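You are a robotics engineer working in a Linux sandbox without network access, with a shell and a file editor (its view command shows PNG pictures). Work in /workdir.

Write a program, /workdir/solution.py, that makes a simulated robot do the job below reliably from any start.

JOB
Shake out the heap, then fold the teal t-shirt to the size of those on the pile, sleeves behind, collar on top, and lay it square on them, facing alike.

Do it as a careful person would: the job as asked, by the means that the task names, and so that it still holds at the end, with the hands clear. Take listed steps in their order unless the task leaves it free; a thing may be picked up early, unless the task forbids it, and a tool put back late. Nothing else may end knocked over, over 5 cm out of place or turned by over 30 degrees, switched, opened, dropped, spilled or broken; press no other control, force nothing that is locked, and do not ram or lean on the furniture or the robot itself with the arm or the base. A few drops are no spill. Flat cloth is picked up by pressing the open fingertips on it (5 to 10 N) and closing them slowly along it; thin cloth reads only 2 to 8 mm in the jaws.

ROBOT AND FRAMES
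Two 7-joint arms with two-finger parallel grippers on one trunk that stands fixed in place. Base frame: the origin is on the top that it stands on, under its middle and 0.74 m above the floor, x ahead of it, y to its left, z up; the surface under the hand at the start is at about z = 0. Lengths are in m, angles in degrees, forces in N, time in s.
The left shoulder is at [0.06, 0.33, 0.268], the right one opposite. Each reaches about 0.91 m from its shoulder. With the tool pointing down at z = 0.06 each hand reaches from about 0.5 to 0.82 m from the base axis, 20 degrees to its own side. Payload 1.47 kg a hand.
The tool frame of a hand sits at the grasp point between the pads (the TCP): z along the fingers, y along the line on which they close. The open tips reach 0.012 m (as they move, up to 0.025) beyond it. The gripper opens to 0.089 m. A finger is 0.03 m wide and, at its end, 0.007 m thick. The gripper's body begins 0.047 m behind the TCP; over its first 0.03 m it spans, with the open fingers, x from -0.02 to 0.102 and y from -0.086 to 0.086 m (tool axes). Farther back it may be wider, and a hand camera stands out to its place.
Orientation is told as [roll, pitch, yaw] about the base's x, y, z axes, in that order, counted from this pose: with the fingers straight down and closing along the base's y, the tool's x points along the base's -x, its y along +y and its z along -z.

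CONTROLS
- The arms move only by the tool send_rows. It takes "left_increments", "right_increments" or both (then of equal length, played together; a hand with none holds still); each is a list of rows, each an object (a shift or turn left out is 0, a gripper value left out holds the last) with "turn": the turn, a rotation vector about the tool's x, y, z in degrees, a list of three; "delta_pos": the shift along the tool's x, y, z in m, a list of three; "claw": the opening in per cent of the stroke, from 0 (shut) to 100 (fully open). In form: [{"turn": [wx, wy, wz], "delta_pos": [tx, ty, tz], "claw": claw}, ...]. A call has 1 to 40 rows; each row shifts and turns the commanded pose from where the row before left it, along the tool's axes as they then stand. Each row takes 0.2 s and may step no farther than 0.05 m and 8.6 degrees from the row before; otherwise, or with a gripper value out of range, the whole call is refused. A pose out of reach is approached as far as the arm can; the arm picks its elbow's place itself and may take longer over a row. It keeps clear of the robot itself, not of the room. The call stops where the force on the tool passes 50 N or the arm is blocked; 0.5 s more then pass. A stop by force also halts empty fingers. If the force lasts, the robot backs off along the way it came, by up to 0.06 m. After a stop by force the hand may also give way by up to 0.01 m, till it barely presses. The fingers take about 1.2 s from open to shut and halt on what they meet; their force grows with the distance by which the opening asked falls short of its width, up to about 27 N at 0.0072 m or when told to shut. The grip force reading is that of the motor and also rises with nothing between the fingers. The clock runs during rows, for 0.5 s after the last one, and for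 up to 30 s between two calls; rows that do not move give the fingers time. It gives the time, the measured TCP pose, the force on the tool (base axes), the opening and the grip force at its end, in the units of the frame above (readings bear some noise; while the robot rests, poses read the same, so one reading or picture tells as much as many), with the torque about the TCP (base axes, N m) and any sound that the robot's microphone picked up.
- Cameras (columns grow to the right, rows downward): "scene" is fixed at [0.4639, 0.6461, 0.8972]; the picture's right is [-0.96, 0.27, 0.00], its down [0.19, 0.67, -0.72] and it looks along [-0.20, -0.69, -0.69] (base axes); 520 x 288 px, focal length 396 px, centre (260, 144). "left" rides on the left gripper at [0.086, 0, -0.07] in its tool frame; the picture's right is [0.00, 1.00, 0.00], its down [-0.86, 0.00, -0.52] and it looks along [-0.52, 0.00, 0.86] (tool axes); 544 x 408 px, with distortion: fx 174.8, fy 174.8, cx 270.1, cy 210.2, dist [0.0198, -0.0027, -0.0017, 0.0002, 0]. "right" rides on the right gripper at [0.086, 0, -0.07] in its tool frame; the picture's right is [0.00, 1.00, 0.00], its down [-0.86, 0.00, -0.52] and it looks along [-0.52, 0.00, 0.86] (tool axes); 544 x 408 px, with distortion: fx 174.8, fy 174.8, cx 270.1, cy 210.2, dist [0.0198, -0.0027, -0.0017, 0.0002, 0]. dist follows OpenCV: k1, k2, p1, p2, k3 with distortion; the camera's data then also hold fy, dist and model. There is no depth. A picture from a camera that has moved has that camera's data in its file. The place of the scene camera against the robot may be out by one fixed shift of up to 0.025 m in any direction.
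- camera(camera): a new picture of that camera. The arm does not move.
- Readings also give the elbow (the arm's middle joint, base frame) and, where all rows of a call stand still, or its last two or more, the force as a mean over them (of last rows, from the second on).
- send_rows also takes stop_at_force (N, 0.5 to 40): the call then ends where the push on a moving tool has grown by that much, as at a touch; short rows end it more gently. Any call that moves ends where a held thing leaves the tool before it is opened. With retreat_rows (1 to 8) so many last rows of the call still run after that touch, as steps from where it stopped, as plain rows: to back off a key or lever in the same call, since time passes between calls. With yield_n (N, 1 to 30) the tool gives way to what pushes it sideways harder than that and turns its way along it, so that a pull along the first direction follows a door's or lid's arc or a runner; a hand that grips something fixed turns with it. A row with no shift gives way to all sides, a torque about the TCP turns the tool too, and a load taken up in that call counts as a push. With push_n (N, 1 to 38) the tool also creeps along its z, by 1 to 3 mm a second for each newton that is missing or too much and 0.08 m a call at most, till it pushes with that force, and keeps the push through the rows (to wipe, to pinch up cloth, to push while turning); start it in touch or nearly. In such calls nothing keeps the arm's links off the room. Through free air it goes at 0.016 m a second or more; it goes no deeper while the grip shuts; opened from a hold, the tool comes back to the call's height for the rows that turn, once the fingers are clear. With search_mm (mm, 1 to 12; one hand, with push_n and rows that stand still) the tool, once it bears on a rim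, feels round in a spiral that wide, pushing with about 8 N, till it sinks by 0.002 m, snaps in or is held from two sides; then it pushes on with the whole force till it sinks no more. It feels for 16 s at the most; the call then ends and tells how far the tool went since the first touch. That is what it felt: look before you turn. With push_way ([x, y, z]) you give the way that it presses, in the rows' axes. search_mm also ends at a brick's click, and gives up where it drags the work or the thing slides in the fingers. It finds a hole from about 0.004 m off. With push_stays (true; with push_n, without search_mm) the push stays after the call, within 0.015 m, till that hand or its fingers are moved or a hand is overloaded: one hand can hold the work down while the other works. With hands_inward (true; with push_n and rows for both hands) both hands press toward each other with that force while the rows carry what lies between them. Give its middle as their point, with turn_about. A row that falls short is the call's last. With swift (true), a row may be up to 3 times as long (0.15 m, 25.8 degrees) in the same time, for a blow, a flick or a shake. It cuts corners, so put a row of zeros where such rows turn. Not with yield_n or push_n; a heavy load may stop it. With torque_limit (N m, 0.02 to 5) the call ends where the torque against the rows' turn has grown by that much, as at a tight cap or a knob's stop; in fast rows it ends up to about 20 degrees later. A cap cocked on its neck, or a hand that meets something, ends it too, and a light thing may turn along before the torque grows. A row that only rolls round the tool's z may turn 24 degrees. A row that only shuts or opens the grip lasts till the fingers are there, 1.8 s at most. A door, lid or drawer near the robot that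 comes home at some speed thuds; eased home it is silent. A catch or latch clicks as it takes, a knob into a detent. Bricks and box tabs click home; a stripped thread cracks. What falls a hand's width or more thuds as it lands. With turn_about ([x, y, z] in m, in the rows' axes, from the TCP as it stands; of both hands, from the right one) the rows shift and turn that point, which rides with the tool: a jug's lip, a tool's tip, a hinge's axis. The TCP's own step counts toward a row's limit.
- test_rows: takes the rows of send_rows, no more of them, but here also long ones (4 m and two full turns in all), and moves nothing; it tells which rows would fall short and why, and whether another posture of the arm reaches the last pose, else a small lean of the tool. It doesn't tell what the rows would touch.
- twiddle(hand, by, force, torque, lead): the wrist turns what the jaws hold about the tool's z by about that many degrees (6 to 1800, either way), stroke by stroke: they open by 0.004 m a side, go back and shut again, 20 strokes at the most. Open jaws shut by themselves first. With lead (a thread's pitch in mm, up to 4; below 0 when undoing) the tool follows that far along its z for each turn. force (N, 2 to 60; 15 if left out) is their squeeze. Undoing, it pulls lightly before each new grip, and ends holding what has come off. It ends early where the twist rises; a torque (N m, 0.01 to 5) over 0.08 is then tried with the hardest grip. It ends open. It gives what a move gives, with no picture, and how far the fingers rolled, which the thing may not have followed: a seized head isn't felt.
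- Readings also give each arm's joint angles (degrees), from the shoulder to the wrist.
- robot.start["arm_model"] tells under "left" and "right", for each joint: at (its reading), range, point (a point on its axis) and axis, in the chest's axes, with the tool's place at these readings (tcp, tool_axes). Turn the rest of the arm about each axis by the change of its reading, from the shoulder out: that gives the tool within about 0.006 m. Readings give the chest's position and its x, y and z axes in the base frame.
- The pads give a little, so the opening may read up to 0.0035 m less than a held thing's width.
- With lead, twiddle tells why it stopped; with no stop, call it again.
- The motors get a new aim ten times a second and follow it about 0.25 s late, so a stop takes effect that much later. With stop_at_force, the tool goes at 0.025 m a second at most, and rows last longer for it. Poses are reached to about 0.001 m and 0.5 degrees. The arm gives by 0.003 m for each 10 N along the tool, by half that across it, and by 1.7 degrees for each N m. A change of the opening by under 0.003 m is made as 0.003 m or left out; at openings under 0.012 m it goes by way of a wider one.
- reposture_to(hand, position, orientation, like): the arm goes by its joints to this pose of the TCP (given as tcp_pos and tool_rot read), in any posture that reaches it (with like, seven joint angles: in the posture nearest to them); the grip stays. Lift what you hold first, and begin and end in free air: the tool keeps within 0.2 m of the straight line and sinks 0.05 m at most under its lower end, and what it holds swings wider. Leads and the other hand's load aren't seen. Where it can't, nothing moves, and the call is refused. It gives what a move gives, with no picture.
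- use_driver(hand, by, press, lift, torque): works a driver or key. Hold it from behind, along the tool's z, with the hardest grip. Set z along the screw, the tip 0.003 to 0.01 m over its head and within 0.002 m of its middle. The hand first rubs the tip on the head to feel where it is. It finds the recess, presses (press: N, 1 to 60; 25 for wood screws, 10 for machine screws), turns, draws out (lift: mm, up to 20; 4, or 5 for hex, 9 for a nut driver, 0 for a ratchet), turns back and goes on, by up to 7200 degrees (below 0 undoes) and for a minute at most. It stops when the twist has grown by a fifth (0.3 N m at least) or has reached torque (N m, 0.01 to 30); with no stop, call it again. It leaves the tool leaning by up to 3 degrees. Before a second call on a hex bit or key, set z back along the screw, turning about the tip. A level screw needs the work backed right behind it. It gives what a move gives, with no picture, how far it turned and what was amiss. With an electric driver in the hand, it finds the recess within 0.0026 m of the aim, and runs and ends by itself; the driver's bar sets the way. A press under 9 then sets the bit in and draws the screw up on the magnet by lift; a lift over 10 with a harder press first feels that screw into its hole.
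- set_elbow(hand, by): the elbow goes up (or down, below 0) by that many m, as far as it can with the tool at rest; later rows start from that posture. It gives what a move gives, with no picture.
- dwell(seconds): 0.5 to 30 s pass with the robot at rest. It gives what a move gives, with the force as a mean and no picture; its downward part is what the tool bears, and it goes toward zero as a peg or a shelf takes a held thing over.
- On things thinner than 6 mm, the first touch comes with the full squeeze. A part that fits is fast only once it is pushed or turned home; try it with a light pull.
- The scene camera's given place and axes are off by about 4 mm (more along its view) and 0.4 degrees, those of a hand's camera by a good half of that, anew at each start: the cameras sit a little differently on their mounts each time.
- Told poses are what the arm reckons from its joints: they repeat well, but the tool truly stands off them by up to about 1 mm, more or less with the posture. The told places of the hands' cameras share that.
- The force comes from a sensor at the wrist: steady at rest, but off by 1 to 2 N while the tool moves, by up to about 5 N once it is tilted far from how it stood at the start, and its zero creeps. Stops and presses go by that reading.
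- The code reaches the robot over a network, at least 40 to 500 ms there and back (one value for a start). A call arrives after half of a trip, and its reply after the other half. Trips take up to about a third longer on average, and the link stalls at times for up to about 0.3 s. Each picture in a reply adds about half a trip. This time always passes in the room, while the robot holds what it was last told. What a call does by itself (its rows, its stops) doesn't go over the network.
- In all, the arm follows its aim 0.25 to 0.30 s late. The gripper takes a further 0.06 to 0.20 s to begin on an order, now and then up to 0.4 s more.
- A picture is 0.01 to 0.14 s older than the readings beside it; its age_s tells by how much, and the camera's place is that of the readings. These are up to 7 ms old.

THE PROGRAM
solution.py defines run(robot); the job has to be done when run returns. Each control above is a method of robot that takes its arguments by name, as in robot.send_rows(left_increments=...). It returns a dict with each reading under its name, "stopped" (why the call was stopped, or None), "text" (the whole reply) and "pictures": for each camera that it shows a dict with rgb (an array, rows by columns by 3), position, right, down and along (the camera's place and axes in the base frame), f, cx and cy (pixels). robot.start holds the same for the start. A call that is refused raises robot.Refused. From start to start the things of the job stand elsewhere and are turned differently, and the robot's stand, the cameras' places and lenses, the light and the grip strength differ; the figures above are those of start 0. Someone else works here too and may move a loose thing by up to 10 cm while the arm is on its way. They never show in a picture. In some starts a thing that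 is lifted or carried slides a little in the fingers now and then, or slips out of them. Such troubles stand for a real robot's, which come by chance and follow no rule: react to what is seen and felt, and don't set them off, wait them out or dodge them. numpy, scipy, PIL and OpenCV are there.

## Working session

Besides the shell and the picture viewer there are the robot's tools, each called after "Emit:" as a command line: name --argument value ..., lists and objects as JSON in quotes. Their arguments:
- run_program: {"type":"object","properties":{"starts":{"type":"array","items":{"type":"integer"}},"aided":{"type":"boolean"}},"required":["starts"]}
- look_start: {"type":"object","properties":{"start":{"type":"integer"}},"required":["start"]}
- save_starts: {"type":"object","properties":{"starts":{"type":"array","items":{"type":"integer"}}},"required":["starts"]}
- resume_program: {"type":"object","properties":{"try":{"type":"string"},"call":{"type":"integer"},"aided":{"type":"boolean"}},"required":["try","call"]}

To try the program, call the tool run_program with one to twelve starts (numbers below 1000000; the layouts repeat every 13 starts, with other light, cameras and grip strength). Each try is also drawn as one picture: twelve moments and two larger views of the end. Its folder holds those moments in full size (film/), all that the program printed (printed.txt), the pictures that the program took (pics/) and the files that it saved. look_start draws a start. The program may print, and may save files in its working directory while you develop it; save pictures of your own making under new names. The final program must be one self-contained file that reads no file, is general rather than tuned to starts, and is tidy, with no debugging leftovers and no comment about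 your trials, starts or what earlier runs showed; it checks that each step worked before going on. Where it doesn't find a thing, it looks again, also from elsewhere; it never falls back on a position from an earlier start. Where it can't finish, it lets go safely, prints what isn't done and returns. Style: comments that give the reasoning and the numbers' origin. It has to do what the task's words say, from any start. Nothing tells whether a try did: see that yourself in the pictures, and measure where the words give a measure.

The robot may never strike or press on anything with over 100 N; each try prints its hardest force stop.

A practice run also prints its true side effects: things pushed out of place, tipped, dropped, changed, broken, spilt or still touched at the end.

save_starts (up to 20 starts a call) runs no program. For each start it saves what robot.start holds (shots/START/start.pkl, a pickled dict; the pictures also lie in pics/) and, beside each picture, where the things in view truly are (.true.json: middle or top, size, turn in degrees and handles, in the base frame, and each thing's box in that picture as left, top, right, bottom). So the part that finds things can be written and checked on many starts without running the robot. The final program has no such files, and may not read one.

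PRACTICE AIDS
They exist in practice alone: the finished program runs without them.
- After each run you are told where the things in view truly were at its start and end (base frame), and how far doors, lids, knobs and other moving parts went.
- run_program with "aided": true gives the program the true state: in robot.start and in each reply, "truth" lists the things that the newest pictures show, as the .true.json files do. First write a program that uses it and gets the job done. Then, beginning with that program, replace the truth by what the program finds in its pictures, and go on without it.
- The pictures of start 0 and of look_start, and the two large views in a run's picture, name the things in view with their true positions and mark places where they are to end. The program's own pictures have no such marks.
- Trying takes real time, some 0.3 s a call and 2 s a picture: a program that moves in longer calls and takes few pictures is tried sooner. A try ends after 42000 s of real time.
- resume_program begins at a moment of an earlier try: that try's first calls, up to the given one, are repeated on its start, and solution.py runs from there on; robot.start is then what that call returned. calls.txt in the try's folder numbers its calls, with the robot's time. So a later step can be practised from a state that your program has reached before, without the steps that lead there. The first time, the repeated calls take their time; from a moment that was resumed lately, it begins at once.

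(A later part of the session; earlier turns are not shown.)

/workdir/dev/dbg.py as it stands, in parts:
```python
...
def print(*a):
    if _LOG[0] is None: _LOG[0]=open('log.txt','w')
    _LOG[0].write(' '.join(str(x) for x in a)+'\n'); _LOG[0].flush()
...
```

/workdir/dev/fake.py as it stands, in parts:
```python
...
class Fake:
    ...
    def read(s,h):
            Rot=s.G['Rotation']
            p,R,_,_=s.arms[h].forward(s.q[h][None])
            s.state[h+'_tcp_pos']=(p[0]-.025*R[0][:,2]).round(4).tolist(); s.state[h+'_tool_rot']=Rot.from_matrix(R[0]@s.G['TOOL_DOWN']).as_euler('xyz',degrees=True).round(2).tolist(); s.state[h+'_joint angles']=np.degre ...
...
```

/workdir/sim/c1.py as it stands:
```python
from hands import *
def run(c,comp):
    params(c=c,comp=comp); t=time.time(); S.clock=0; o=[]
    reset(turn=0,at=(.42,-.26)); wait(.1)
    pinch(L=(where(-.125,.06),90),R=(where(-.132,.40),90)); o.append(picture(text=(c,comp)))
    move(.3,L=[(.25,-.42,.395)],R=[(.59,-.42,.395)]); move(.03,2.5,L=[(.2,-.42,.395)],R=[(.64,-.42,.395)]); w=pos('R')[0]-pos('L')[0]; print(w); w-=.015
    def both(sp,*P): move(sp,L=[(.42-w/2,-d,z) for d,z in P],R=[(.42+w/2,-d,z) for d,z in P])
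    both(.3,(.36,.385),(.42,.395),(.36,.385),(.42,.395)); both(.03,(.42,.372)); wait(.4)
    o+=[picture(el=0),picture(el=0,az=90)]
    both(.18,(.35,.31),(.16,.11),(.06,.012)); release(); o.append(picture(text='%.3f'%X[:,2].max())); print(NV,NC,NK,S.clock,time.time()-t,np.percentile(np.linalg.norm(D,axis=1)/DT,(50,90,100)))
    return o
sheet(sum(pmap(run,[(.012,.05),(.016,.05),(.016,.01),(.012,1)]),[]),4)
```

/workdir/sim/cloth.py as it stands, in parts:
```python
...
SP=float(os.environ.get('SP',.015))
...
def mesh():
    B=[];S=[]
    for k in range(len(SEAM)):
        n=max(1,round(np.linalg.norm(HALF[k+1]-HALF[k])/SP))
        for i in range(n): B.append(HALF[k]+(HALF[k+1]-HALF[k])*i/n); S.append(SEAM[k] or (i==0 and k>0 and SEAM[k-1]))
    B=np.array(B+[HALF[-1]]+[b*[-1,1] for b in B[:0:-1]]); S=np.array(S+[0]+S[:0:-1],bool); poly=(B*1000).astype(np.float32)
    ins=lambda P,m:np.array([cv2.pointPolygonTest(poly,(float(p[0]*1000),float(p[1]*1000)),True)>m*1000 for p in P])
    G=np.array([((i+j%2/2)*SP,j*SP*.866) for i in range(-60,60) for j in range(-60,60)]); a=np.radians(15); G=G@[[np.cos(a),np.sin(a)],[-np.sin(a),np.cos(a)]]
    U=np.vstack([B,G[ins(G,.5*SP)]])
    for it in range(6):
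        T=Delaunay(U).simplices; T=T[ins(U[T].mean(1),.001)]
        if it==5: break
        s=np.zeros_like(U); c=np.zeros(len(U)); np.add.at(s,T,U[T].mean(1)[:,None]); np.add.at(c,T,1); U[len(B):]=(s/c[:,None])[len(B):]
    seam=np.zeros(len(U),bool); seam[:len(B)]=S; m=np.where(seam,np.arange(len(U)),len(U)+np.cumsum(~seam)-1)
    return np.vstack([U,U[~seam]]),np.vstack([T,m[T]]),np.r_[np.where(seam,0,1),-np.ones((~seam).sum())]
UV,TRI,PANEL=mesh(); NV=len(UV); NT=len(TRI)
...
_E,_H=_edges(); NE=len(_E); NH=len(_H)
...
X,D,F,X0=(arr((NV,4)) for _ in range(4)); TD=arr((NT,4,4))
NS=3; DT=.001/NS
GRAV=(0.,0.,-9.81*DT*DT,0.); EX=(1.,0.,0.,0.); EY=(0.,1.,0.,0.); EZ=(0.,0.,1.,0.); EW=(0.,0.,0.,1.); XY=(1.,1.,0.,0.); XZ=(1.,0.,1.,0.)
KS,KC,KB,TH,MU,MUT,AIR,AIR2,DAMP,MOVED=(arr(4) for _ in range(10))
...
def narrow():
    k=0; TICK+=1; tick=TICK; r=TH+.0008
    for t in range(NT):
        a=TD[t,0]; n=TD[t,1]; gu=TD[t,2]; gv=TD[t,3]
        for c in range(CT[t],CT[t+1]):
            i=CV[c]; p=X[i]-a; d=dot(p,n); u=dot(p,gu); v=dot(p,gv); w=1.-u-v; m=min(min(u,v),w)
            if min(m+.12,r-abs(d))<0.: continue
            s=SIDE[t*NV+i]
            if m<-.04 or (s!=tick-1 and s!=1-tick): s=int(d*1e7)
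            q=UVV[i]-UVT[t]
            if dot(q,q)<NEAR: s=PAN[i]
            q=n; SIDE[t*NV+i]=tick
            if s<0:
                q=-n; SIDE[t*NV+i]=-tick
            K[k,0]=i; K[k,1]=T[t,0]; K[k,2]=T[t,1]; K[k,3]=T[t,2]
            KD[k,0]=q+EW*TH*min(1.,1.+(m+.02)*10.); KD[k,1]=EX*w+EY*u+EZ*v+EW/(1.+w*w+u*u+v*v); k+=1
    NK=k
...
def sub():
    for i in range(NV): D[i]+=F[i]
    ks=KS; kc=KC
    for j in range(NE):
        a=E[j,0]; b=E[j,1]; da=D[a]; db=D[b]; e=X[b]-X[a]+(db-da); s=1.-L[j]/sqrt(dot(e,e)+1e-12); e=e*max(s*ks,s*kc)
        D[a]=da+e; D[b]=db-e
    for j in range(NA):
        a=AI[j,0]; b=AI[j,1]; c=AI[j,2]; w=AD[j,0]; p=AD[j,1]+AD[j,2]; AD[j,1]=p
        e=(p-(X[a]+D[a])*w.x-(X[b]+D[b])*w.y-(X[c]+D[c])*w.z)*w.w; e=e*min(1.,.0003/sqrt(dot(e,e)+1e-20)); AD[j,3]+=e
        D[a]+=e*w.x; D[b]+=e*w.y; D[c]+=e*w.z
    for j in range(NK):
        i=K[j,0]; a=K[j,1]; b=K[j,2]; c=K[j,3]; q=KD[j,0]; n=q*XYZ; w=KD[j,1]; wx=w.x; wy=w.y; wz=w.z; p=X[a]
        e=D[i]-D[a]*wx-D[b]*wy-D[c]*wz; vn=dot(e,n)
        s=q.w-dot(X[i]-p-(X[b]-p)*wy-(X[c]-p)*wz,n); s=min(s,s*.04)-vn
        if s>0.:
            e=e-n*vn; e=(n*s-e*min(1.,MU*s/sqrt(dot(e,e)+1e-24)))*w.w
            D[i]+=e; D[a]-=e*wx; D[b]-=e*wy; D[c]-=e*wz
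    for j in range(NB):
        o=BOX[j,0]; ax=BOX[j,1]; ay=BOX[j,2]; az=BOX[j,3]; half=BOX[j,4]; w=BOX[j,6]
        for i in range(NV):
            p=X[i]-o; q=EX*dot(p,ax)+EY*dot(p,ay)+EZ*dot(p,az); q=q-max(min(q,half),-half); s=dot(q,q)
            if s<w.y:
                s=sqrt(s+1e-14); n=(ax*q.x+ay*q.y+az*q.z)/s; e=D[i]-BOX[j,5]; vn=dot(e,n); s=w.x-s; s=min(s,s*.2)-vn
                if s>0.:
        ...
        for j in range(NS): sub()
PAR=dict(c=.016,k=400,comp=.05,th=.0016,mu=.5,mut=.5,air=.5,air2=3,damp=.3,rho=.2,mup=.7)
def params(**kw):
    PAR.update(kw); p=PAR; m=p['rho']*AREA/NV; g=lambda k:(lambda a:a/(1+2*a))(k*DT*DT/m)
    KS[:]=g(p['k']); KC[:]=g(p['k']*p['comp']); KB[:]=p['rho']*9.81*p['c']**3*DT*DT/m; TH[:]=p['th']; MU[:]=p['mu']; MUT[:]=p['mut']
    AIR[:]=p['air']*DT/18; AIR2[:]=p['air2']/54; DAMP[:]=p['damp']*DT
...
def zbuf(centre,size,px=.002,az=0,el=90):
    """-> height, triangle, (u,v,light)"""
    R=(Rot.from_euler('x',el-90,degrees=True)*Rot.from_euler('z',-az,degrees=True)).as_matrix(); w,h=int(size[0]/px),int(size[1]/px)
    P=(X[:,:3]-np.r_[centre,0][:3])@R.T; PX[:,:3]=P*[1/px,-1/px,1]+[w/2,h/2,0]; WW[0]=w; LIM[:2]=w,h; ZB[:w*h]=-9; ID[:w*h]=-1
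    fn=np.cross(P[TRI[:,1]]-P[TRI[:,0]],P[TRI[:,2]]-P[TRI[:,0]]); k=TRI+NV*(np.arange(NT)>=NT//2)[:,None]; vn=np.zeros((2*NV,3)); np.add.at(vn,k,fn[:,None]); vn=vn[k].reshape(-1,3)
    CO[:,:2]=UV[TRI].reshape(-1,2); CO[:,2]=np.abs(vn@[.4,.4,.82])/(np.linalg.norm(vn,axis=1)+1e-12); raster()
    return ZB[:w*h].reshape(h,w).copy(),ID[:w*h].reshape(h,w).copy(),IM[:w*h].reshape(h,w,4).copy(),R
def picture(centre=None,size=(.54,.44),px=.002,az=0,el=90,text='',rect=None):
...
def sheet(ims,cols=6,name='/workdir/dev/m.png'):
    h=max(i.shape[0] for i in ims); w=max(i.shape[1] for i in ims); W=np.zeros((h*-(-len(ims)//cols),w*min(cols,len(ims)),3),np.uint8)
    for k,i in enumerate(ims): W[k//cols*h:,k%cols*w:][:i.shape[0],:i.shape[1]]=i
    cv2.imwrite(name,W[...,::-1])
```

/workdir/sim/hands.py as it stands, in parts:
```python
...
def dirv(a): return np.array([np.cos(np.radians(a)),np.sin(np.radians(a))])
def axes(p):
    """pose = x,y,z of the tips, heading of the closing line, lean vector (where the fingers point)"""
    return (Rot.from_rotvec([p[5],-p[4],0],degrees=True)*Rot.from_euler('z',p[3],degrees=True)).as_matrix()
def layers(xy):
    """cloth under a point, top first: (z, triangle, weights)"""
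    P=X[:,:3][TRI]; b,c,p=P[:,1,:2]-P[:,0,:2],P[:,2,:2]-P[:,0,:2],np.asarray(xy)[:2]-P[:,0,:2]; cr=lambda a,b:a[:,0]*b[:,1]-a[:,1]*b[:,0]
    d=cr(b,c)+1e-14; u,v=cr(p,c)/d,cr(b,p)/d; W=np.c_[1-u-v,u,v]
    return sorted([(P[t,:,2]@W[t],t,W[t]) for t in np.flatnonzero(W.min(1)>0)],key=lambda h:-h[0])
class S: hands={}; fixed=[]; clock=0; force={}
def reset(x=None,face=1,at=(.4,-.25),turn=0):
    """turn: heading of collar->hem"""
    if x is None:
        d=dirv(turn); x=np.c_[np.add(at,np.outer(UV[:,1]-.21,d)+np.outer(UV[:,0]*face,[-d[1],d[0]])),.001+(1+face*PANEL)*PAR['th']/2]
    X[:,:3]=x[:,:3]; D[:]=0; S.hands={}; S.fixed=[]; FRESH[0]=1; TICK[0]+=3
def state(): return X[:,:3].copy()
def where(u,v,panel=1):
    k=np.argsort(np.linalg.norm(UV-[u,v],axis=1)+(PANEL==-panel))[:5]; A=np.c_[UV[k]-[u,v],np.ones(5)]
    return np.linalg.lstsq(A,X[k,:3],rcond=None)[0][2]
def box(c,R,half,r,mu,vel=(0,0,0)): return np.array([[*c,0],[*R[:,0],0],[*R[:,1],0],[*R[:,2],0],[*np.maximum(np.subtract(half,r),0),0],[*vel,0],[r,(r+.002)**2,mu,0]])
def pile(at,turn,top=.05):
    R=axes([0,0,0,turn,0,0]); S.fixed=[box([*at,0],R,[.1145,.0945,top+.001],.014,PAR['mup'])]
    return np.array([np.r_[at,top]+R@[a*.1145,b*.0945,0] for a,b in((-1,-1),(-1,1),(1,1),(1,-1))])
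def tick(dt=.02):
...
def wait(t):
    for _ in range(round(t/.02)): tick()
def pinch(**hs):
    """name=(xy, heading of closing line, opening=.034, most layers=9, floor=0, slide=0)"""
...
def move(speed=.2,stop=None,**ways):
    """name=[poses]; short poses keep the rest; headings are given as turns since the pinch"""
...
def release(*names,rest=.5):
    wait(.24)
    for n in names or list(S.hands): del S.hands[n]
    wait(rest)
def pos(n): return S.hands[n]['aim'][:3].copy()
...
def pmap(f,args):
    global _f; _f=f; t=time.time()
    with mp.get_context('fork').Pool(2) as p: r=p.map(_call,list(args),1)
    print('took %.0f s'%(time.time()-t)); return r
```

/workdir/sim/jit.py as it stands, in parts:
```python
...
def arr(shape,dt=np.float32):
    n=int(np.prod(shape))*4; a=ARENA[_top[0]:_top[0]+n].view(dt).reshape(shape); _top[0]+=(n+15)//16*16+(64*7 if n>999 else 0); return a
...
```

View /workdir/dev/m.png

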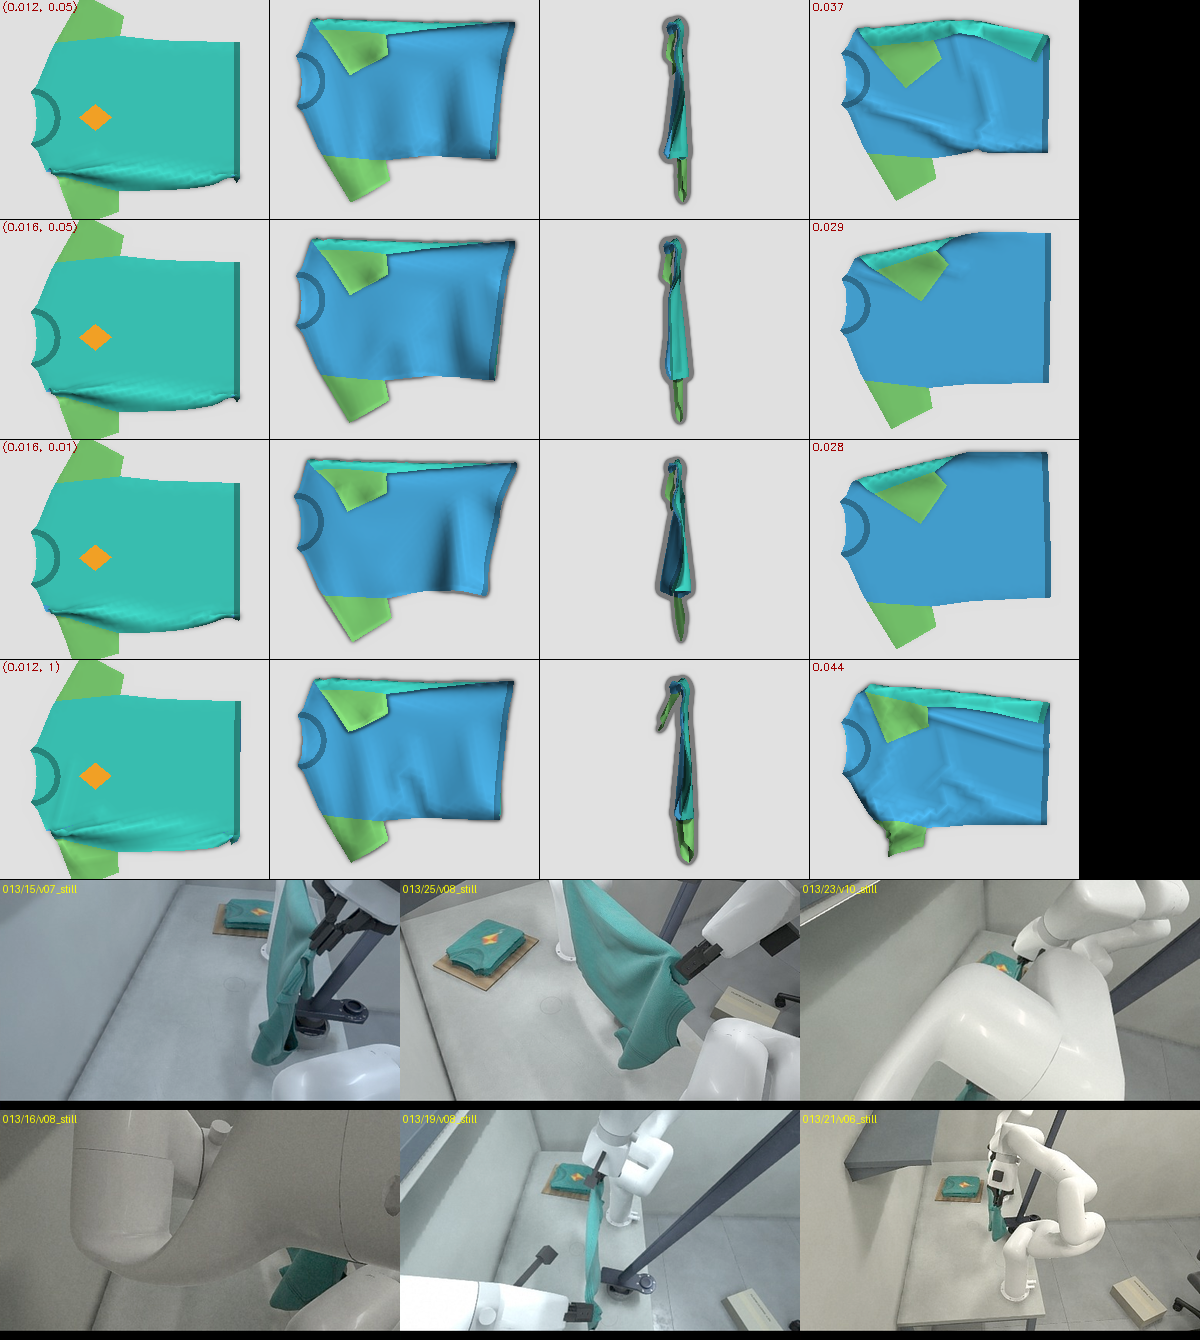

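```bash
cd /workdir/dev; for s in 15 16 19; do grep -B2 'stretched' ../runs/013_start$s/log.txt | grep -v '^--' | grep -v stretched | cut -d'|' -f2,3 | cut -c1-110 | head -8; done; grep -h 'still  |' ../runs/013_start{15,16,25}/log.txt | cut -c14-150
```

```text
 L (0.350 0.188 0.355) F[0.3, 0.0, -0.6] g4.1 | R (0.371 0.568 0.353) F[-0.2, 0.4, -0.1] g3.1
 L (0.349 0.142 0.355) F[-0.4, -2.5, -0.2] g4.1 | R (0.369 0.613 0.358) F[-0.2, 2.2, -0.2] g3.1 STOP stopped i
 L (0.423 0.229 0.416) F[-0.3, -0.1, -0.3] g3.1 | R (0.423 0.541 0.417) F[-0.4, 0.3, -0.4] g3.7
 L (0.425 0.208 0.418) F[0.3, -2.7, -0.4] g3.1 | R (0.423 0.565 0.418) F[-0.5, 2.6, -0.4] g3.7 STOP stopped in
 L (0.426 0.215 0.416) F[0.0, 0.1, -0.2] g2.7 | R (0.424 0.549 0.413) F[-0.3, 0.4, -0.1] g2.7
 L (0.425 0.203 0.417) F[0.5, -1.2, -0.3] g2.7 | R (0.424 0.560 0.416) F[-0.1, 1.4, -0.1] g2.7
 L (0.267 0.216 0.377) F[-0.2, -0.3, -0.4] g3.1 | R (0.271 0.555 0.375) F[-0.6, 0.2, -0.1] g2.7
 L (0.268 0.206 0.379) F[0.4, -1.0, -0.3] g3.1 | R (0.269 0.565 0.378) F[-0.4, 1.1, 0.0] g2.7
 L (0.374 0.200 0.351) F[0.3, -0.2, -0.7] g3.2 | R (0.365 0.609 0.356) F[0.6, 1.0, -0.1] g4.1
 L (0.373 0.180 0.353) F[0.4, -1.8, -0.5] g3.2 | R (0.366 0.626 0.358) F[0.1, 2.6, -0.3] g4.1
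 L (0.429 0.236 0.416) F[-0.2, -0.1, 0.0] g3.5 | R (0.431 0.566 0.414) F[1.1, 1.8, 0.0] g4.3
 L (0.429 0.223 0.417) F[0.2, -1.5, -0.6] g3.5 | R (0.430 0.578 0.417) F[0.8, 2.9, -0.1] g4.3 STOP stopped in 
 L (0.395 0.223 0.398) F[-0.1, 0.4, -0.2] g2.7 | R (0.428 0.570 0.416) F[0.8, 0.9, -0.2] g2.7
 L (0.396 0.212 0.400) F[-0.4, -0.4, -0.4] g2.7 | R (0.428 0.581 0.419) F[0.5, 1.5, 0.0] g2.7
 L (0.425 0.249 0.416) F[0.6, 0.2, -0.1] g2.7 | R (0.422 0.564 0.417) F[0.5, 0.3, -0.6] g3.5
 L (0.427 0.230 0.418) F[0.5, -2.2, 0.0] g2.7 | R (0.422 0.581 0.420) F[0.1, 2.0, -0.5] g3.5 STOP stopped in r
 L (0.260 0.203 0.353) F[0.3, -0.4, -1.1] g2.4 | R (0.281 0.632 0.354) F[0.3, 1.1, 0.3] g6.8
 L (0.262 0.178 0.353) F[0.4, -1.2, -1.2] g2.4 | R (0.280 0.659 0.358) F[0.2, 2.0, 0.3] g6.8
 L (0.414 0.242 0.415) F[0.5, 0.2, -0.1] g3.6 | R (0.414 0.534 0.413) F[0.3, 0.7, 0.1] g3.2
 L (0.414 0.209 0.418) F[1.2, -2.1, -0.4] g3.6 | R (0.413 0.568 0.417) F[0.0, 2.5, 0.0] g3.2 STOP stopped in r
 L (0.383 0.223 0.408) F[-0.2, 0.0, -0.7] g4.4 | R (0.409 0.553 0.416) F[-0.1, 0.2, -0.1] g2.7
 L (0.383 0.204 0.409) F[-0.5, -1.5, -1.0] g4.4 | R (0.409 0.573 0.419) F[-0.2, 2.2, -0.3] g2.7
 L (0.383 0.212 0.408) F[-0.2, -0.1, -1.3] g3.2 | R (0.409 0.563 0.416) F[0.1, 0.6, -0.3] g4.8
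 L (0.383 0.205 0.409) F[-0.4, -1.1, -1.5] g3.2 | R (0.409 0.573 0.418) F[-0.1, 1.7, -0.3] g4.8
h (0.361 0.636 0.310) (0.373 0.413 0.150) (0.347 0.173 0.314) (0.354 0.449 0.042) n (0.345 0.221 0.159) open 0.17 top 0.33
h (0.418 0.584 0.361) (0.398 0.562 0.102) (0.402 0.243 0.017) (0.442 0.259 0.279) n (0.410 0.159 0.257) open 0.13 top 0.383 -> v04_still
h (0.424 0.574 0.106) (0.418 0.563 0.358) (0.437 0.236 0.257) (0.384 0.265 0.027) n (0.394 0.175 0.265) open 0.15 top 0.385 -> v07_still
h (0.257 0.584 0.288) (0.242 0.588 0.150) (0.195 0.278 0.036) (0.243 0.262 0.199) n (0.251 0.179 0.256) open 0.18 top 0.348 -> v10_still
h (0.373 0.594 0.290) (0.360 0.586 0.161) (0.315 0.281 0.054) (0.364 0.252 0.214) n (0.366 0.186 0.274) open 0.18 top 0.352 -> v12_still
h (0.402 0.555 0.109) (0.410 0.577 0.361) (0.442 0.246 0.273) (0.371 0.259 0.033) n (0.405 0.168 0.270) open 0.15 top 0.392 -> v14_still
h (0.250 0.582 0.294) (0.241 0.585 0.151) (0.187 0.277 0.048) (0.241 0.247 0.206) n (0.265 0.185 0.248) open 0.18 top 0.35 -> v17_still
h (0.381 0.588 0.272) (0.346 0.582 0.174) (0.319 0.276 0.069) (0.372 0.247 0.223) n (0.376 0.184 0.277) open 0.2 top 0.344 -> v19_still
h (0.392 0.359 0.168) (0.383 0.203 0.300) (0.396 0.366 0.053) (0.336 0.619 0.315) n (0.335 0.529 0.136) open 0.19 top 0.337
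h (0.361 0.654 0.318) (0.352 0.444 0.130) (0.374 0.199 0.298) (0.339 0.515 0.015) n (0.354 0.270 0.097) open 0.14 top 0.331
h (0.421 0.597 0.368) (0.416 0.582 0.118) (0.383 0.263 0.018) (0.441 0.269 0.273) n (0.415 0.176 0.258) open 0.13 top 0.387 -> v05_still
h (0.377 0.575 0.090) (0.424 0.585 0.355) (0.440 0.260 0.270) (0.368 0.270 0.040) n (0.438 0.198 0.278) open 0.17 top 0.383 -> v08_still
h (0.420 0.577 0.352) (0.399 0.585 0.104) (0.360 0.262 0.023) (0.418 0.259 0.276) n (0.426 0.188 0.246) open 0.15 top 0.388 -> v10_still
h (0.406 0.571 0.104) (0.420 0.592 0.362) (0.442 0.246 0.273) (0.378 0.260 0.045) n (0.410 0.201 0.283) open 0.15 top 0.386 -> v13_still
h (0.367 0.646 0.323) (0.391 0.405 0.160) (0.344 0.172 0.319) (0.382 0.453 0.041) n (0.347 0.226 0.147) open 0.18 top 0.331
h (0.405 0.585 0.373) (0.403 0.555 0.080) (0.385 0.232 0.023) (0.433 0.256 0.274) n (0.407 0.163 0.261) open 0.14 top 0.384 -> v05_still
h (0.407 0.564 0.101) (0.406 0.564 0.367) (0.409 0.245 0.283) (0.343 0.250 0.046) n (0.392 0.176 0.290) open 0.16 top 0.394 -> v08_still
h (0.365 0.191 0.300) (0.320 0.386 0.293) (0.373 0.622 0.324) (0.385 0.345 0.072) n (0.351 0.552 0.223) open 0.2 top 0.333
h (0.417 0.230 0.375) (0.355 0.222 0.127) (0.386 0.521 0.031) (0.437 0.520 0.261) n (0.414 0.608 0.276) open 0.19 top 0.384 -> v14_still
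h (0.404 0.220 0.111) (0.420 0.203 0.355) (0.433 0.519 0.261) (0.391 0.521 0.030) n (0.374 0.600 0.277) open 0.13 top 0.39 -> v17_still
h (0.419 0.210 0.361) (0.394 0.188 0.119) (0.391 0.501 0.017) (0.427 0.530 0.270) n (0.391 0.602 0.259) open 0.14 top 0.383 -> v20_still
```

```bash
cd /workdir/sim && python3 - <<'E'
s=open('cloth.py').read()
s=s.replace(".0003/sqrt",".001/sqrt").replace("k=400,comp=.05","k=200,comp=.3")
s=s.replace("e=e*max(s*ks,s*kc)","e=e*max(s*ks,s*kc)+(db-da)*.005")
s=s.replace("EW*TH*min(1.,1.+(m+.02)*10.)","EW*(TH+min(0.,(m+.02)*.04))")
s=s.replace("s=min(s,s*.04)-vn\n        if s>0.:\n            e=e-n*vn; e=(n*s-e*min(1.,MU*s/","s=min(s,s*.02); g=s; s=s-vn\n        if max(s,g)>0.:\n            e=e-n*vn; e=(n*max(s,s*.1)-e*min(1.,MU*max(s,0.)/")
open('cloth.py','w').write(s)
E
sed -i 's/\[(.012,.05),(.016,.05),(.016,.01),(.012,1)\]/[(.012,.1),(.016,.1),(.016,1),(.012,1)]/; s/release();/release(rest=1);/' c1.py; timeout 300 python3 c1.py
```

```text
0.3803614623139872
1446 [8182] [6134] 8.759999999999902 2.85937237739563 [9.36650431e-05 6.03702432e-03 1.17705669e-02]
0.3743374383300353
1446 [6676] [3733] 8.659999999999904 2.5508739948272705 [0.00016506 0.00085365 0.004006  ]
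0.3803614623138504
1446 [8178] [6246] 8.759999999999902 2.8196210861206055 [4.06439376e-05 4.14881113e-04 6.88096136e-02]
0.3743374383299257
1446 [6239] [5075] 8.659999999999904 2.913691520690918 [9.45541760e-05 4.28612973e-03 1.29737798e-02]
took 6 s
```

View /workdir/dev/m.png

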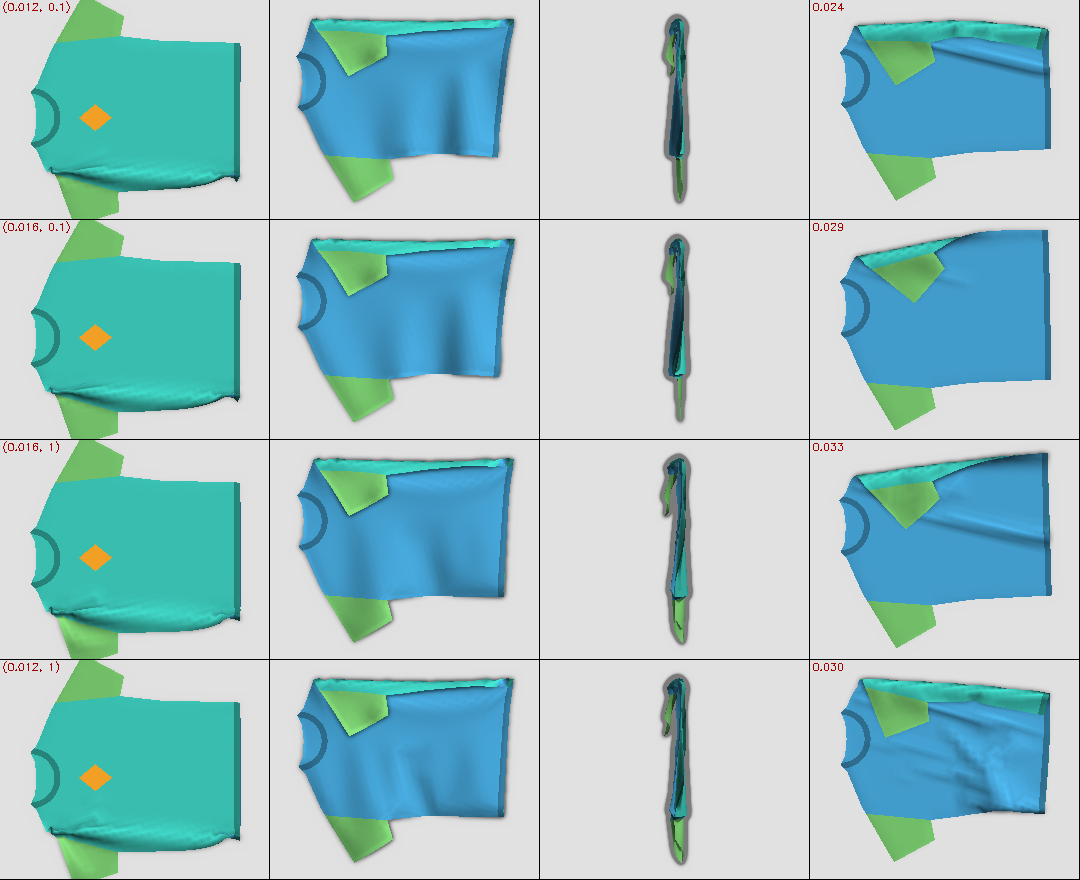

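```bash
cd /workdir/sim && cat > ops.py <<'E'
from hands import *
def ens(seed):
    r=np.random.RandomState(seed); params(c=r.uniform(.0115,.015),comp=np.exp(r.uniform(np.log(.08),np.log(.4))),mu=r.uniform(.35,.8),mut=r.uniform(.35,.7),mup=r.uniform(.4,.8),k=220); return r
def ptxt(): return 'c%.0f k%.2f u%.2f t%.2f'%(PAR['c']*1e4,PAR['comp'],PAR['mu'],PAR['mut'])
def hoist(depth,z,widest=.37,mid=.42,shake=1,slack=.015):
    l,r=pos('L'),pos('R'); w=np.linalg.norm(l-r); tl,tr=np.array([mid-w/2,-depth,z]),np.array([mid+w/2,-depth,z]); turn=-np.degrees(np.arctan2(*(r-l)[1::-1]))
    move(.3,L=[(*(.6*l+.4*tl)[:2],.2,.4*turn),(*tl,turn)],R=[(*(.6*r+.4*tr)[:2],.2,.4*turn),(*tr,turn)])
    move(.04,2.5,L=[(mid-widest/2,)],R=[(mid+widest/2,)]); w=pos('R')[0]-pos('L')[0]-slack; move(.05,L=[(mid-w/2,)],R=[(mid+w/2,)])
    if shake: both(.3,*[(depth-.06,z-.01),(depth,z)]*2)
def both(sp,*P,R=None):
    f=lambda n,P:[(pos(n)[0],-p[0],p[1])+((S.hands[n]['aim'][3]-S.hands[n].get('yaw0',S.hands[n]['aim'][3]),0,p[2]) if len(p)>2 else ()) for p in P]
    move(sp,L=f('L',P),R=f('R',R or P))
def near_side(): return 1 if where(.1,.2)[1]<where(-.1,.2)[1] else -1
def head(u,v): d=where(u+.02*0,v)-where(u-np.sign(u)*.05,v); return np.degrees(np.arctan2(d[1],d[0]))
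def flip():
    s=near_side(); pinch(L=(where(s*.125,.06),head(s*.125,.06)),R=(where(s*.132,.40),head(s*.132,.4)))
    hoist(.42,.395); both(.03,(.42,.372)); wait(.5); both(.18,(.35,.31),(.16,.11),(.06,.012)); release()
def doubleback(W=.173,extra=.012,taper=.013):
    s=near_side(); x=W/2+.006; pinch(L=(where(s*x,.048),head(s*x,.06)),R=(where(s*(x-taper),.40),head(s*x,.4)))
    hang=.235+x; h=W+extra; st=.11+hang-h; hoist(st,hang+.035,.38); both(.03,(st,hang+.012)); wait(.5)
    way=lambda g:[(st-.065,hang-.05),(.11+(h-g)/2,g),(.11+(h+g)/2-.06,.045),(.11+(h+g)/2+.005,.015,35)]
    both(.12,*way(h),R=way(h-2*taper)); release()
def strip():
    P=state(); a,b=P[:,0].min(),P[:,0].max(); E=np.array([np.percentile(P[np.abs(P[:,0]-x)<.01,1],(0,100)) for x in a+(b-a)*np.linspace(.12,.92,30)])
    return a,b,np.median(E[:15,1]-E[:15,0]),E.mean(),where(0,.02)[1]-E[:15].mean()
def judge(at,turn):
    """turn: heading collar->fold"""
    z,t,m,R=zbuf(at,(.5,.5),.002,az=turn); k=t>=0; y,x=(np.argwhere(k).T-125)*.002
    (cx,cy),(a,b),ang=cv2.minAreaRect(np.c_[x,y].astype(np.float32)); ang%=180
    if 45<ang<135: a,b=b,a
    ang=(ang+45)%90-45; u,v=np.abs(m[...,0]),m[...,1]; fr=k&(t<NT//2); r=np.hypot(u,v); col=fr&(r<.06)
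    d=dict(w=b,l=a,fill=k.sum()*4e-6/(a*b),edge=np.abs(np.abs([x.min(),x.max(),y.min(),y.max()])-[.1145,.1145,.0945,.0945]).max(),ang=ang,top=z.max(),
      col=col.sum()*4e-6/.0047,off=(np.argwhere(col)[:,0].mean()-125)*.002-cy if col.any() else 1,slv=(k&(u>.145+.1*v)).sum()*.04,
      face=min((fr&(u<.07)&(v>.03)&(v<.2)).sum()*4e-6/(.14*.17),1),cx=cx,cy=cy)
    d['ok']=abs(b-.189)<.025 and abs(a-.229)<.025 and d['edge']<.025 and d['col']>.75 and abs(d['off'])<.02 and d['slv']<15 and d['face']>.88 and d['fill']>.83
    return d
def jtxt(d): return '%s %.0fx%.0f f%.2f e%.0f h%.0f\nc%.2f o%.0f s%.0f F%.2f'%('OK' if d['ok'] else '--',d['w']*1e3,d['l']*1e3,d['fill'],d['edge']*1e3,d['top']*1e3,d['col'],d['off']*1e3,d['slv'],d['face'])
def summary(name,ds): print(name,'ok %d/%d'%(sum(d['ok'] for d in ds),len(ds)),' '.join('%s %.0f±%.0f'%(k,np.mean([d[k] for d in ds])*s,np.std([d[k] for d in ds])*s) for k,s in dict(w=1e3,l=1e3,fill=100,edge=1e3,top=1e3,col=100,off=1e3,slv=1,face=100,cx=1e3,cy=1e3).items()))
def ridge(op=.04,most=9,fold=.227,pitch=0,o=None,err=0):
    a,b,w,y,_=strip(); pinch(R=((a+fold,y+err),0,op,most)); hang=fold-op/2; p=pos('R')
    move(.14,R=[(*p[:2],hang+.085)]); wait(.6); at=p[:2]+[hang-(hang-.028)/2,0]; rect=pile(at,0)
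    if o is not None: o.append(picture(size=(.32,.32),el=0,az=-90))
    move(.1,R=[(*p[:2],hang+.06),(p[0]+hang/2,p[1],hang/2+.07,0,pitch/2,0),(p[0]+hang,p[1],.08,0,pitch,0)]); release()
    d=judge(at,0)
    if o is not None: o.append(picture(at,(.32,.32),az=90,rect=rect,text=jtxt(d)))
    return d
E
cat > c2.py <<'E'
from ops import *
def run(seed):
    ens(seed); o=[]; reset(face=-1,at=(.42,-.26)); wait(.1); flip(); o.append(picture(size=(.48,.4),text=ptxt()+' %.3f'%X[:,2].max()))
    doubleback(); o.append(picture(size=(.48,.32),text='w%.3f c%.3f h%.3f'%(strip()[2],strip()[4],X[:,2].max()))); x=state()
    ridge(o=o); reset(x); ridge(.085,fold=.215,o=o); return o
sheet(sum(pmap(run,range(6)),[]),6)
E
timeout 300 python3 c2.py
```

```text
took 26 s
```

View /workdir/dev/m.png

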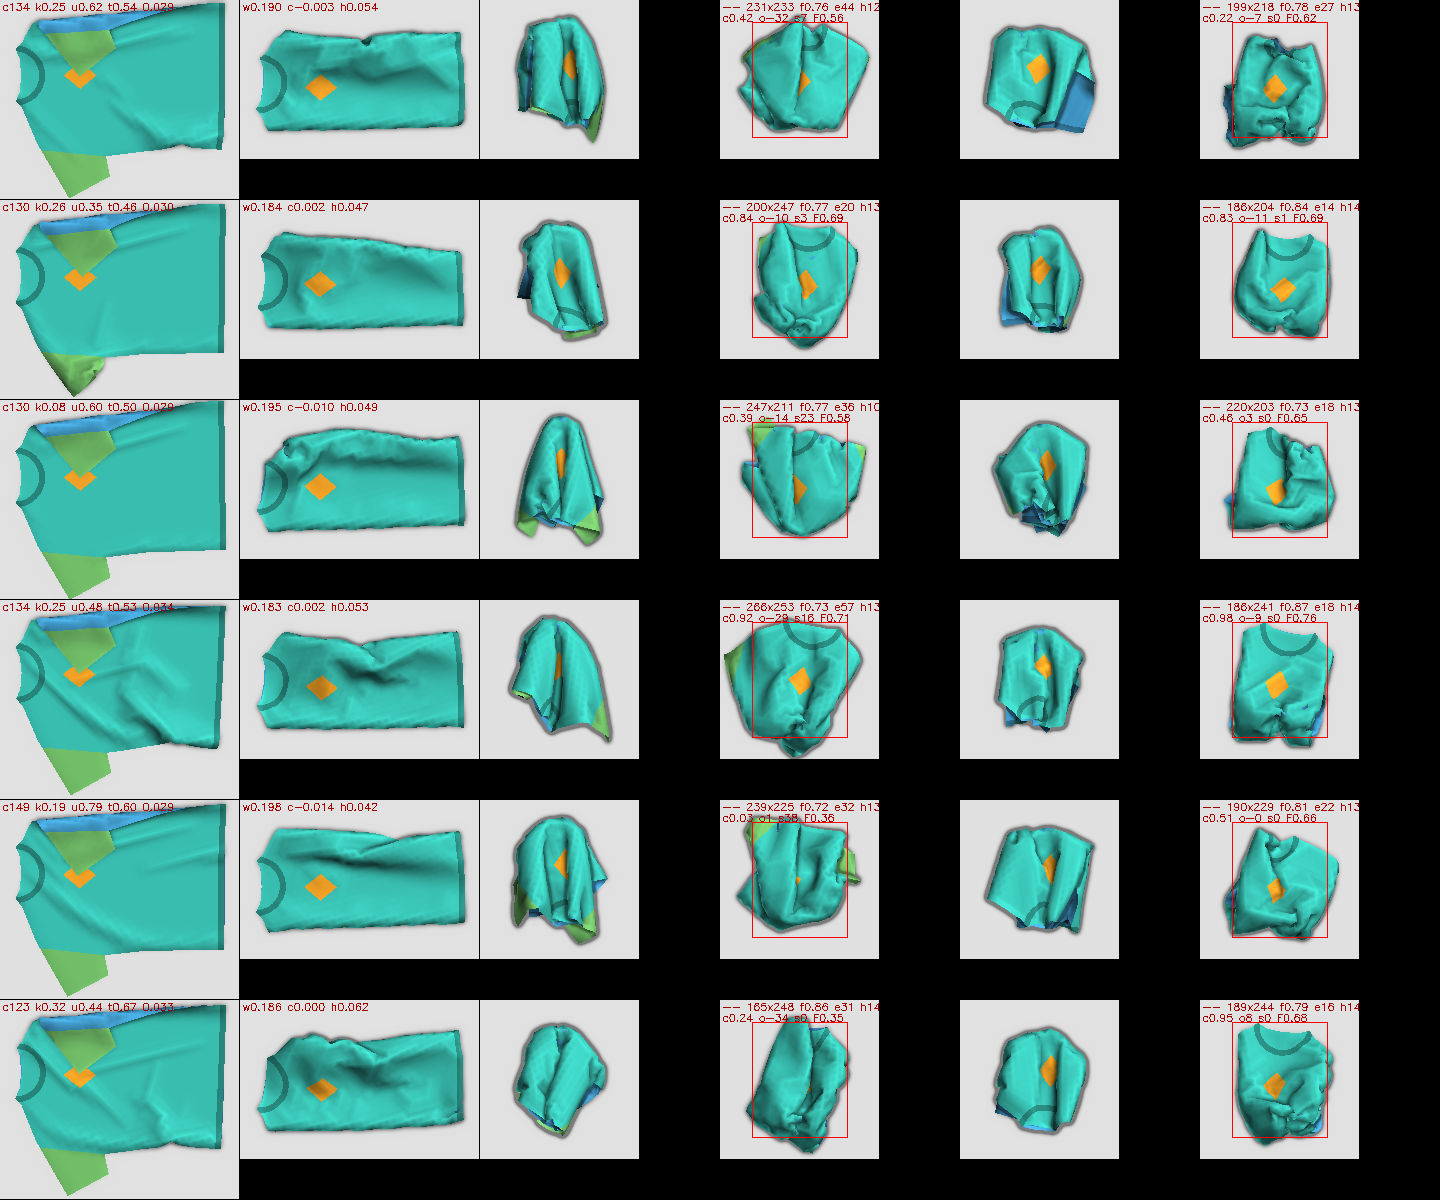

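```bash
cd /workdir/sim && python3 - <<'E'
s=open('cloth.py').read()
s=s.replace("    U=np.vstack([B,G[","    if GRID: G=np.array([(i*SP,.42-j*SP) for i in range(-60,60) for j in range(60)]); G=G+np.outer(np.round(G/SP).sum(1)%2,[1e-5,0])*np.cos(G[:,:1]*9e3+G[:,1:]*777)\n    U=np.vstack([B,G[")
s=s.replace("if it==5: break","if it==5 or GRID: break").replace("HALF=np","GRID=int(os.environ.get('GRID',1))\nHALF=np")
s=s.replace("max(s*ks,s*kc)","max(s*KSE[j],s*KCE[j])").replace("DT=.001/NS","DT=.001/NS; KSE=arr(NE); KCE=arr(NE)")
s=s.replace("    KS[:]=g(p['k']); KC[:]=g(p['k']*p['comp']);","    e=np.abs(UV[_E[:,0]]-UV[_E[:,1]]); k=p['k']*np.where(e.min(1)>.55*e.max(1),p['shear'] if GRID else 1,1); KSE[:]=g(k); KCE[:]=g(np.minimum(k,p['k']*p['comp']));").replace("PAR=dict(","PAR=dict(shear=.1,")
open('cloth.py','w').write(s)
E
cat > c2.py <<'E'
from ops import *
def run(c,comp,shear,mu):
    params(c=c,comp=comp,shear=shear,mu=mu,k=280); o=[]; reset(face=-1,at=(.42,-.26)); wait(.1); flip(); o.append(picture(size=(.48,.4),text=str((c,comp,shear,mu))+' %.3f'%X[:,2].max()))
    doubleback(); o.append(picture(size=(.48,.32),text='w%.3f c%.3f h%.3f'%(strip()[2],strip()[4],X[:,2].max()))); x=state()
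    ridge(o=o); return o[:2]+o[3:]
sheet(sum(pmap(run,[(c,comp,sh,.4) for comp,sh in((1,.1),(1,.01),(.1,.1),(.02,.1),(.1,.01),(.005,.1)) for c in(.012,.016)]),[]),6)
E
timeout 300 python3 c2.py
```

```text
took 37 s
```

View /workdir/dev/m.png

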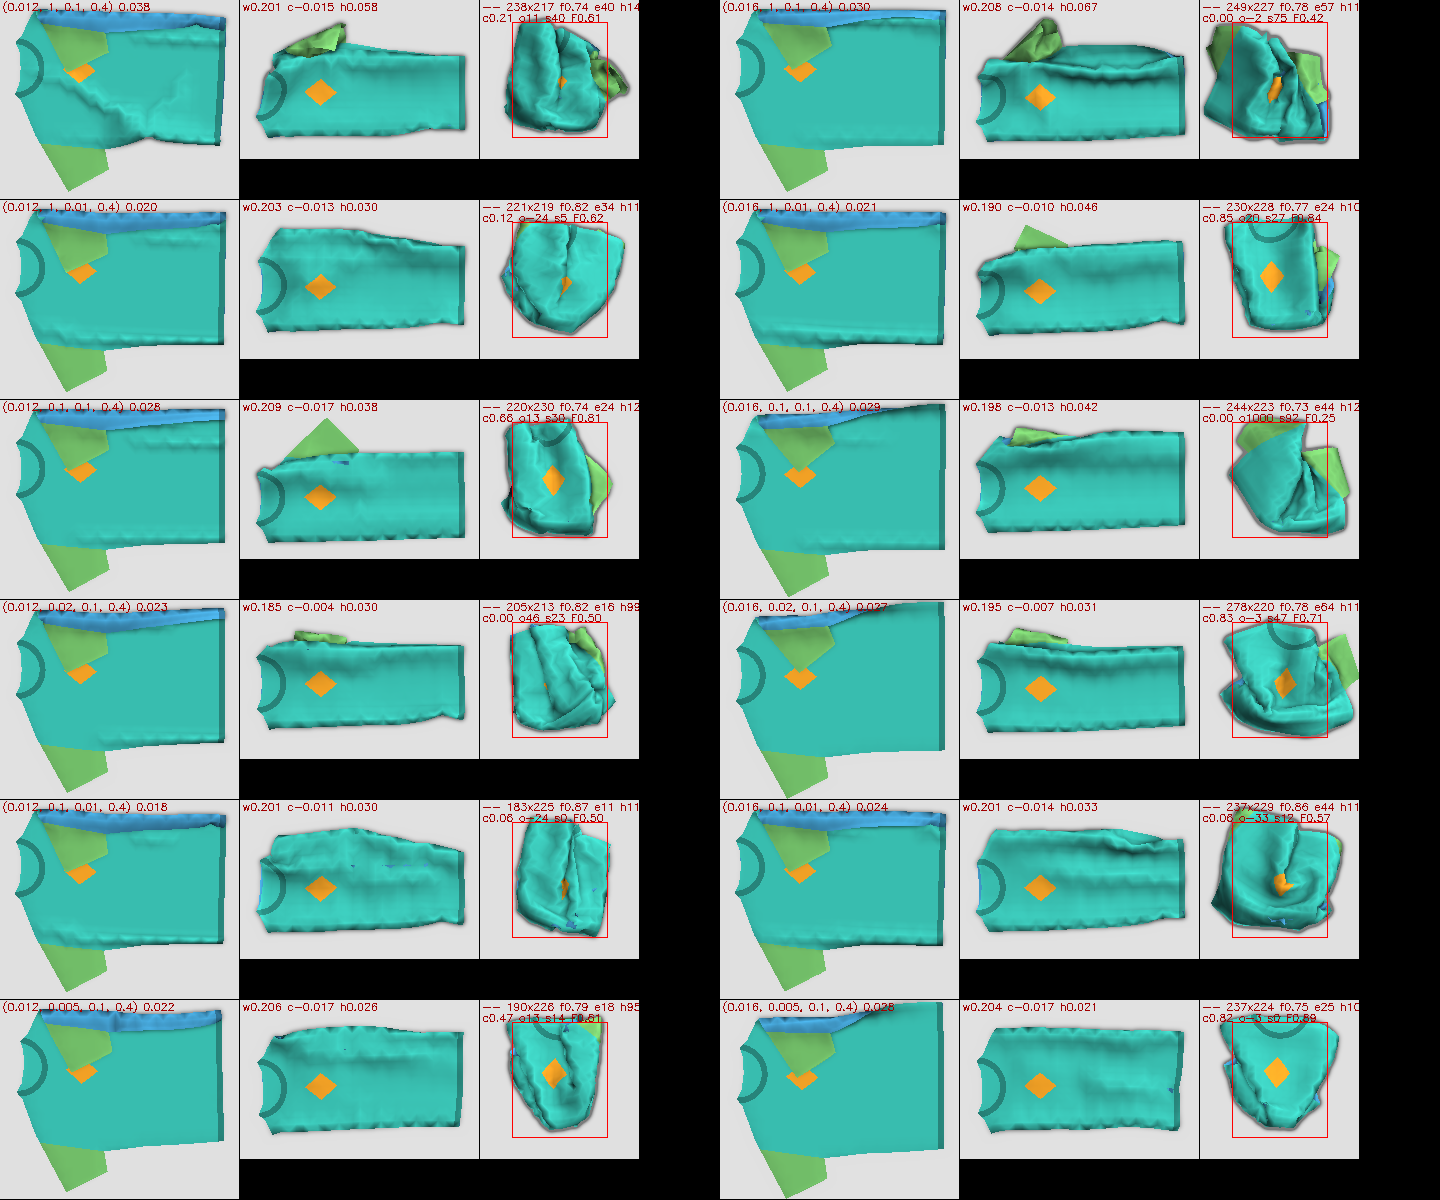

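```bash
cd /workdir/sim && python3 - <<'E'
s=open('ops.py').read()
a=s.index("    r=np.random"); b=s.index("def hoist")
s=s[:a]+'''    r=np.random.RandomState(seed); lu=lambda a,b:np.exp(r.uniform(np.log(a),np.log(b)))
    params(c=r.uniform(.013,.018),comp=lu(.01,.05) if GRID else lu(.008,.025),shear=lu(.015,.1),mu=r.uniform(.3,.7),mut=r.uniform(.35,.7),mup=r.uniform(.4,.8),k=280); return r
def ptxt(): return 'c%.0f k%.3f s%.2f u%.2f t%.2f'%(PAR['c']*1e4,PAR['comp'],PAR['shear'],PAR['mu'],PAR['mut'])
def bend(P,p,n,r):
    """valley fold: what lies beyond p along n goes over an axis at height r"""
    n=np.r_[n,0]/np.linalg.norm(n); s=(P-np.r_[p,0])@n+np.pi*r*.4; a=np.clip(s/(.8*r),0,np.pi); rest=np.maximum(s-.8*np.pi*r,0); q=r-P[:,2]; k=s>0
    Q=P+np.outer(q*np.sin(a)-rest-s,n); Q[:,2]=r-q*np.cos(a); return np.where(k[:,None],Q,P)
def ideal(W=.18,taper=.005,fold=None,up=True,at=(.4,-.25),off=0):
    """collar at x=at[0]-.21, hem toward +x"""
    reset(face=-1,at=(0,0)); P=state().astype(float)
    P=bend(P,(-.16,W/2+.003+off),(taper,.36),.005); P=bend(P,(-.16,-W/2-.003+off),(taper,-.36),.0075)
    if fold: P=bend(P,(fold-.21,0),(1,0),.0155)
    if up: P=P*[1,-1,-1]; P[:,2]+=.001-P[:,2].min()
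    reset(P+np.r_[at,0]); wait(.6)
def clamp(name,xy,yaw,depth=.04):
    """flat fingers pointing along yaw with their tips at xy; pose: heading=yaw, lean 0"""
    p=np.r_[xy[:2],.001,yaw,0,0]; R=axes(p); r=[]
    for s in np.arange(0,depth,.011):
        for y in(-.012,0,.012): Ls=layers(p[:3]+R@[-s,y,0]); r+=[(-s,y,z-p[2],(len(Ls)/2-k)*PAR['th']+.012,t,*w) for k,(z,t,w) in enumerate(Ls)]
    r=np.array(r); h=S.hands[name]=dict(pose=p,mid=p,aim=p,loc=r[:,:3].copy(),tri=r[:,4].astype(int),w=r[:,5:],at=p[:3]+r[:,:3]@R.T)
    for f in np.linspace(0,1,10): h['loc'][:,2]=r[:,2]*(1-f)+f*r[:,3]; tick()
def carry(toward,hang,lift_pitch=0,end_pitch=0,peel=1,o=None,tag=''):
    """the held packet reaches hang toward heading toward; lifts, lays on a pile centred afterwards"""
    p=pos('R'); d=dirv(toward); q=p[:2]+d*hang*peel
    move(.14,R=[(*(.4*p[:2]+.6*q),hang*.6,0,*(-d*lift_pitch/2)),(*q,hang+.09,0,*(-d*lift_pitch))]); wait(.6); S.fixed=[box([*q,0],np.eye(3),[1,1,.051],.014,PAR['mup'])]
    if o is not None: o.append(picture(size=(.32,.32),px=.0024,el=0,az=toward+90,text=tag))
    move(.1,R=[(*q,hang+.06),(*(q-d*hang/2),hang/2+.07,0,*(-d*(lift_pitch+end_pitch)/2)),(*(q-d*hang),.07,0,*(-d*end_pitch))]); release()
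    at=(X[:,:2].min(0)+X[:,:2].max(0))/2; d=judge(at,0)
    if o is not None: o.append(picture(at,(.32,.32),px=.0024,az=90,rect=pile(at,0),text=jtxt(d)))
    return d
'''+s[b:]
open('ops.py','w').write(s)
E
cat > c3.py <<'E'
from ops import *
def run(kind,seed):
    ens(seed); o=[]; x0=.19; y=-.25
    if kind=='ridge15': ideal(.152); pinch(R=((x0+.225,y),0,.04)); carry(180,.205,peel=0,o=o,tag=kind)
    if kind=='ridgewide': ideal(.175); pinch(R=((x0+.212,y),0,.085)); carry(180,.17,0,-40,peel=0,o=o,tag=kind)
    if kind[0]!='r': ideal(.175,fold=.225); e=X[:,0].max(); s=X[:,1].min()
    if kind=='foldclamp': clamp('R',(e-.055,y),180,.06); carry(180,.17,90,0,o=o,tag=kind)
    if kind=='foldlevel': clamp('R',(e-.055,y),180,.06); carry(180,.15,0,0,o=o,tag=kind)
    if kind=='sideclamp': clamp('R',(x0+.125,s+.055),90,.06); carry(90,.125,90,0,o=o,tag=kind)
    if kind=='sidelevel': clamp('R',(x0+.125,s+.055),90,.06); carry(90,.11,0,0,o=o,tag=kind)
    if kind=='collar': clamp('R',(x0+.065,y),0,.06); carry(0,.16,90,0,o=o,tag=kind)
    if kind=='corner': clamp('R',(e-.04,s+.04),140,.06); carry(140,.21,90,0,o=o,tag=kind)
    return o
sheet(sum(pmap(run,[(k,s) for k in 'ridge15 ridgewide foldclamp foldlevel sideclamp sidelevel collar corner'.split() for s in range(5)]),[]),10)
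E
timeout 400 python3 c3.py
```

```text
took 51 s
```

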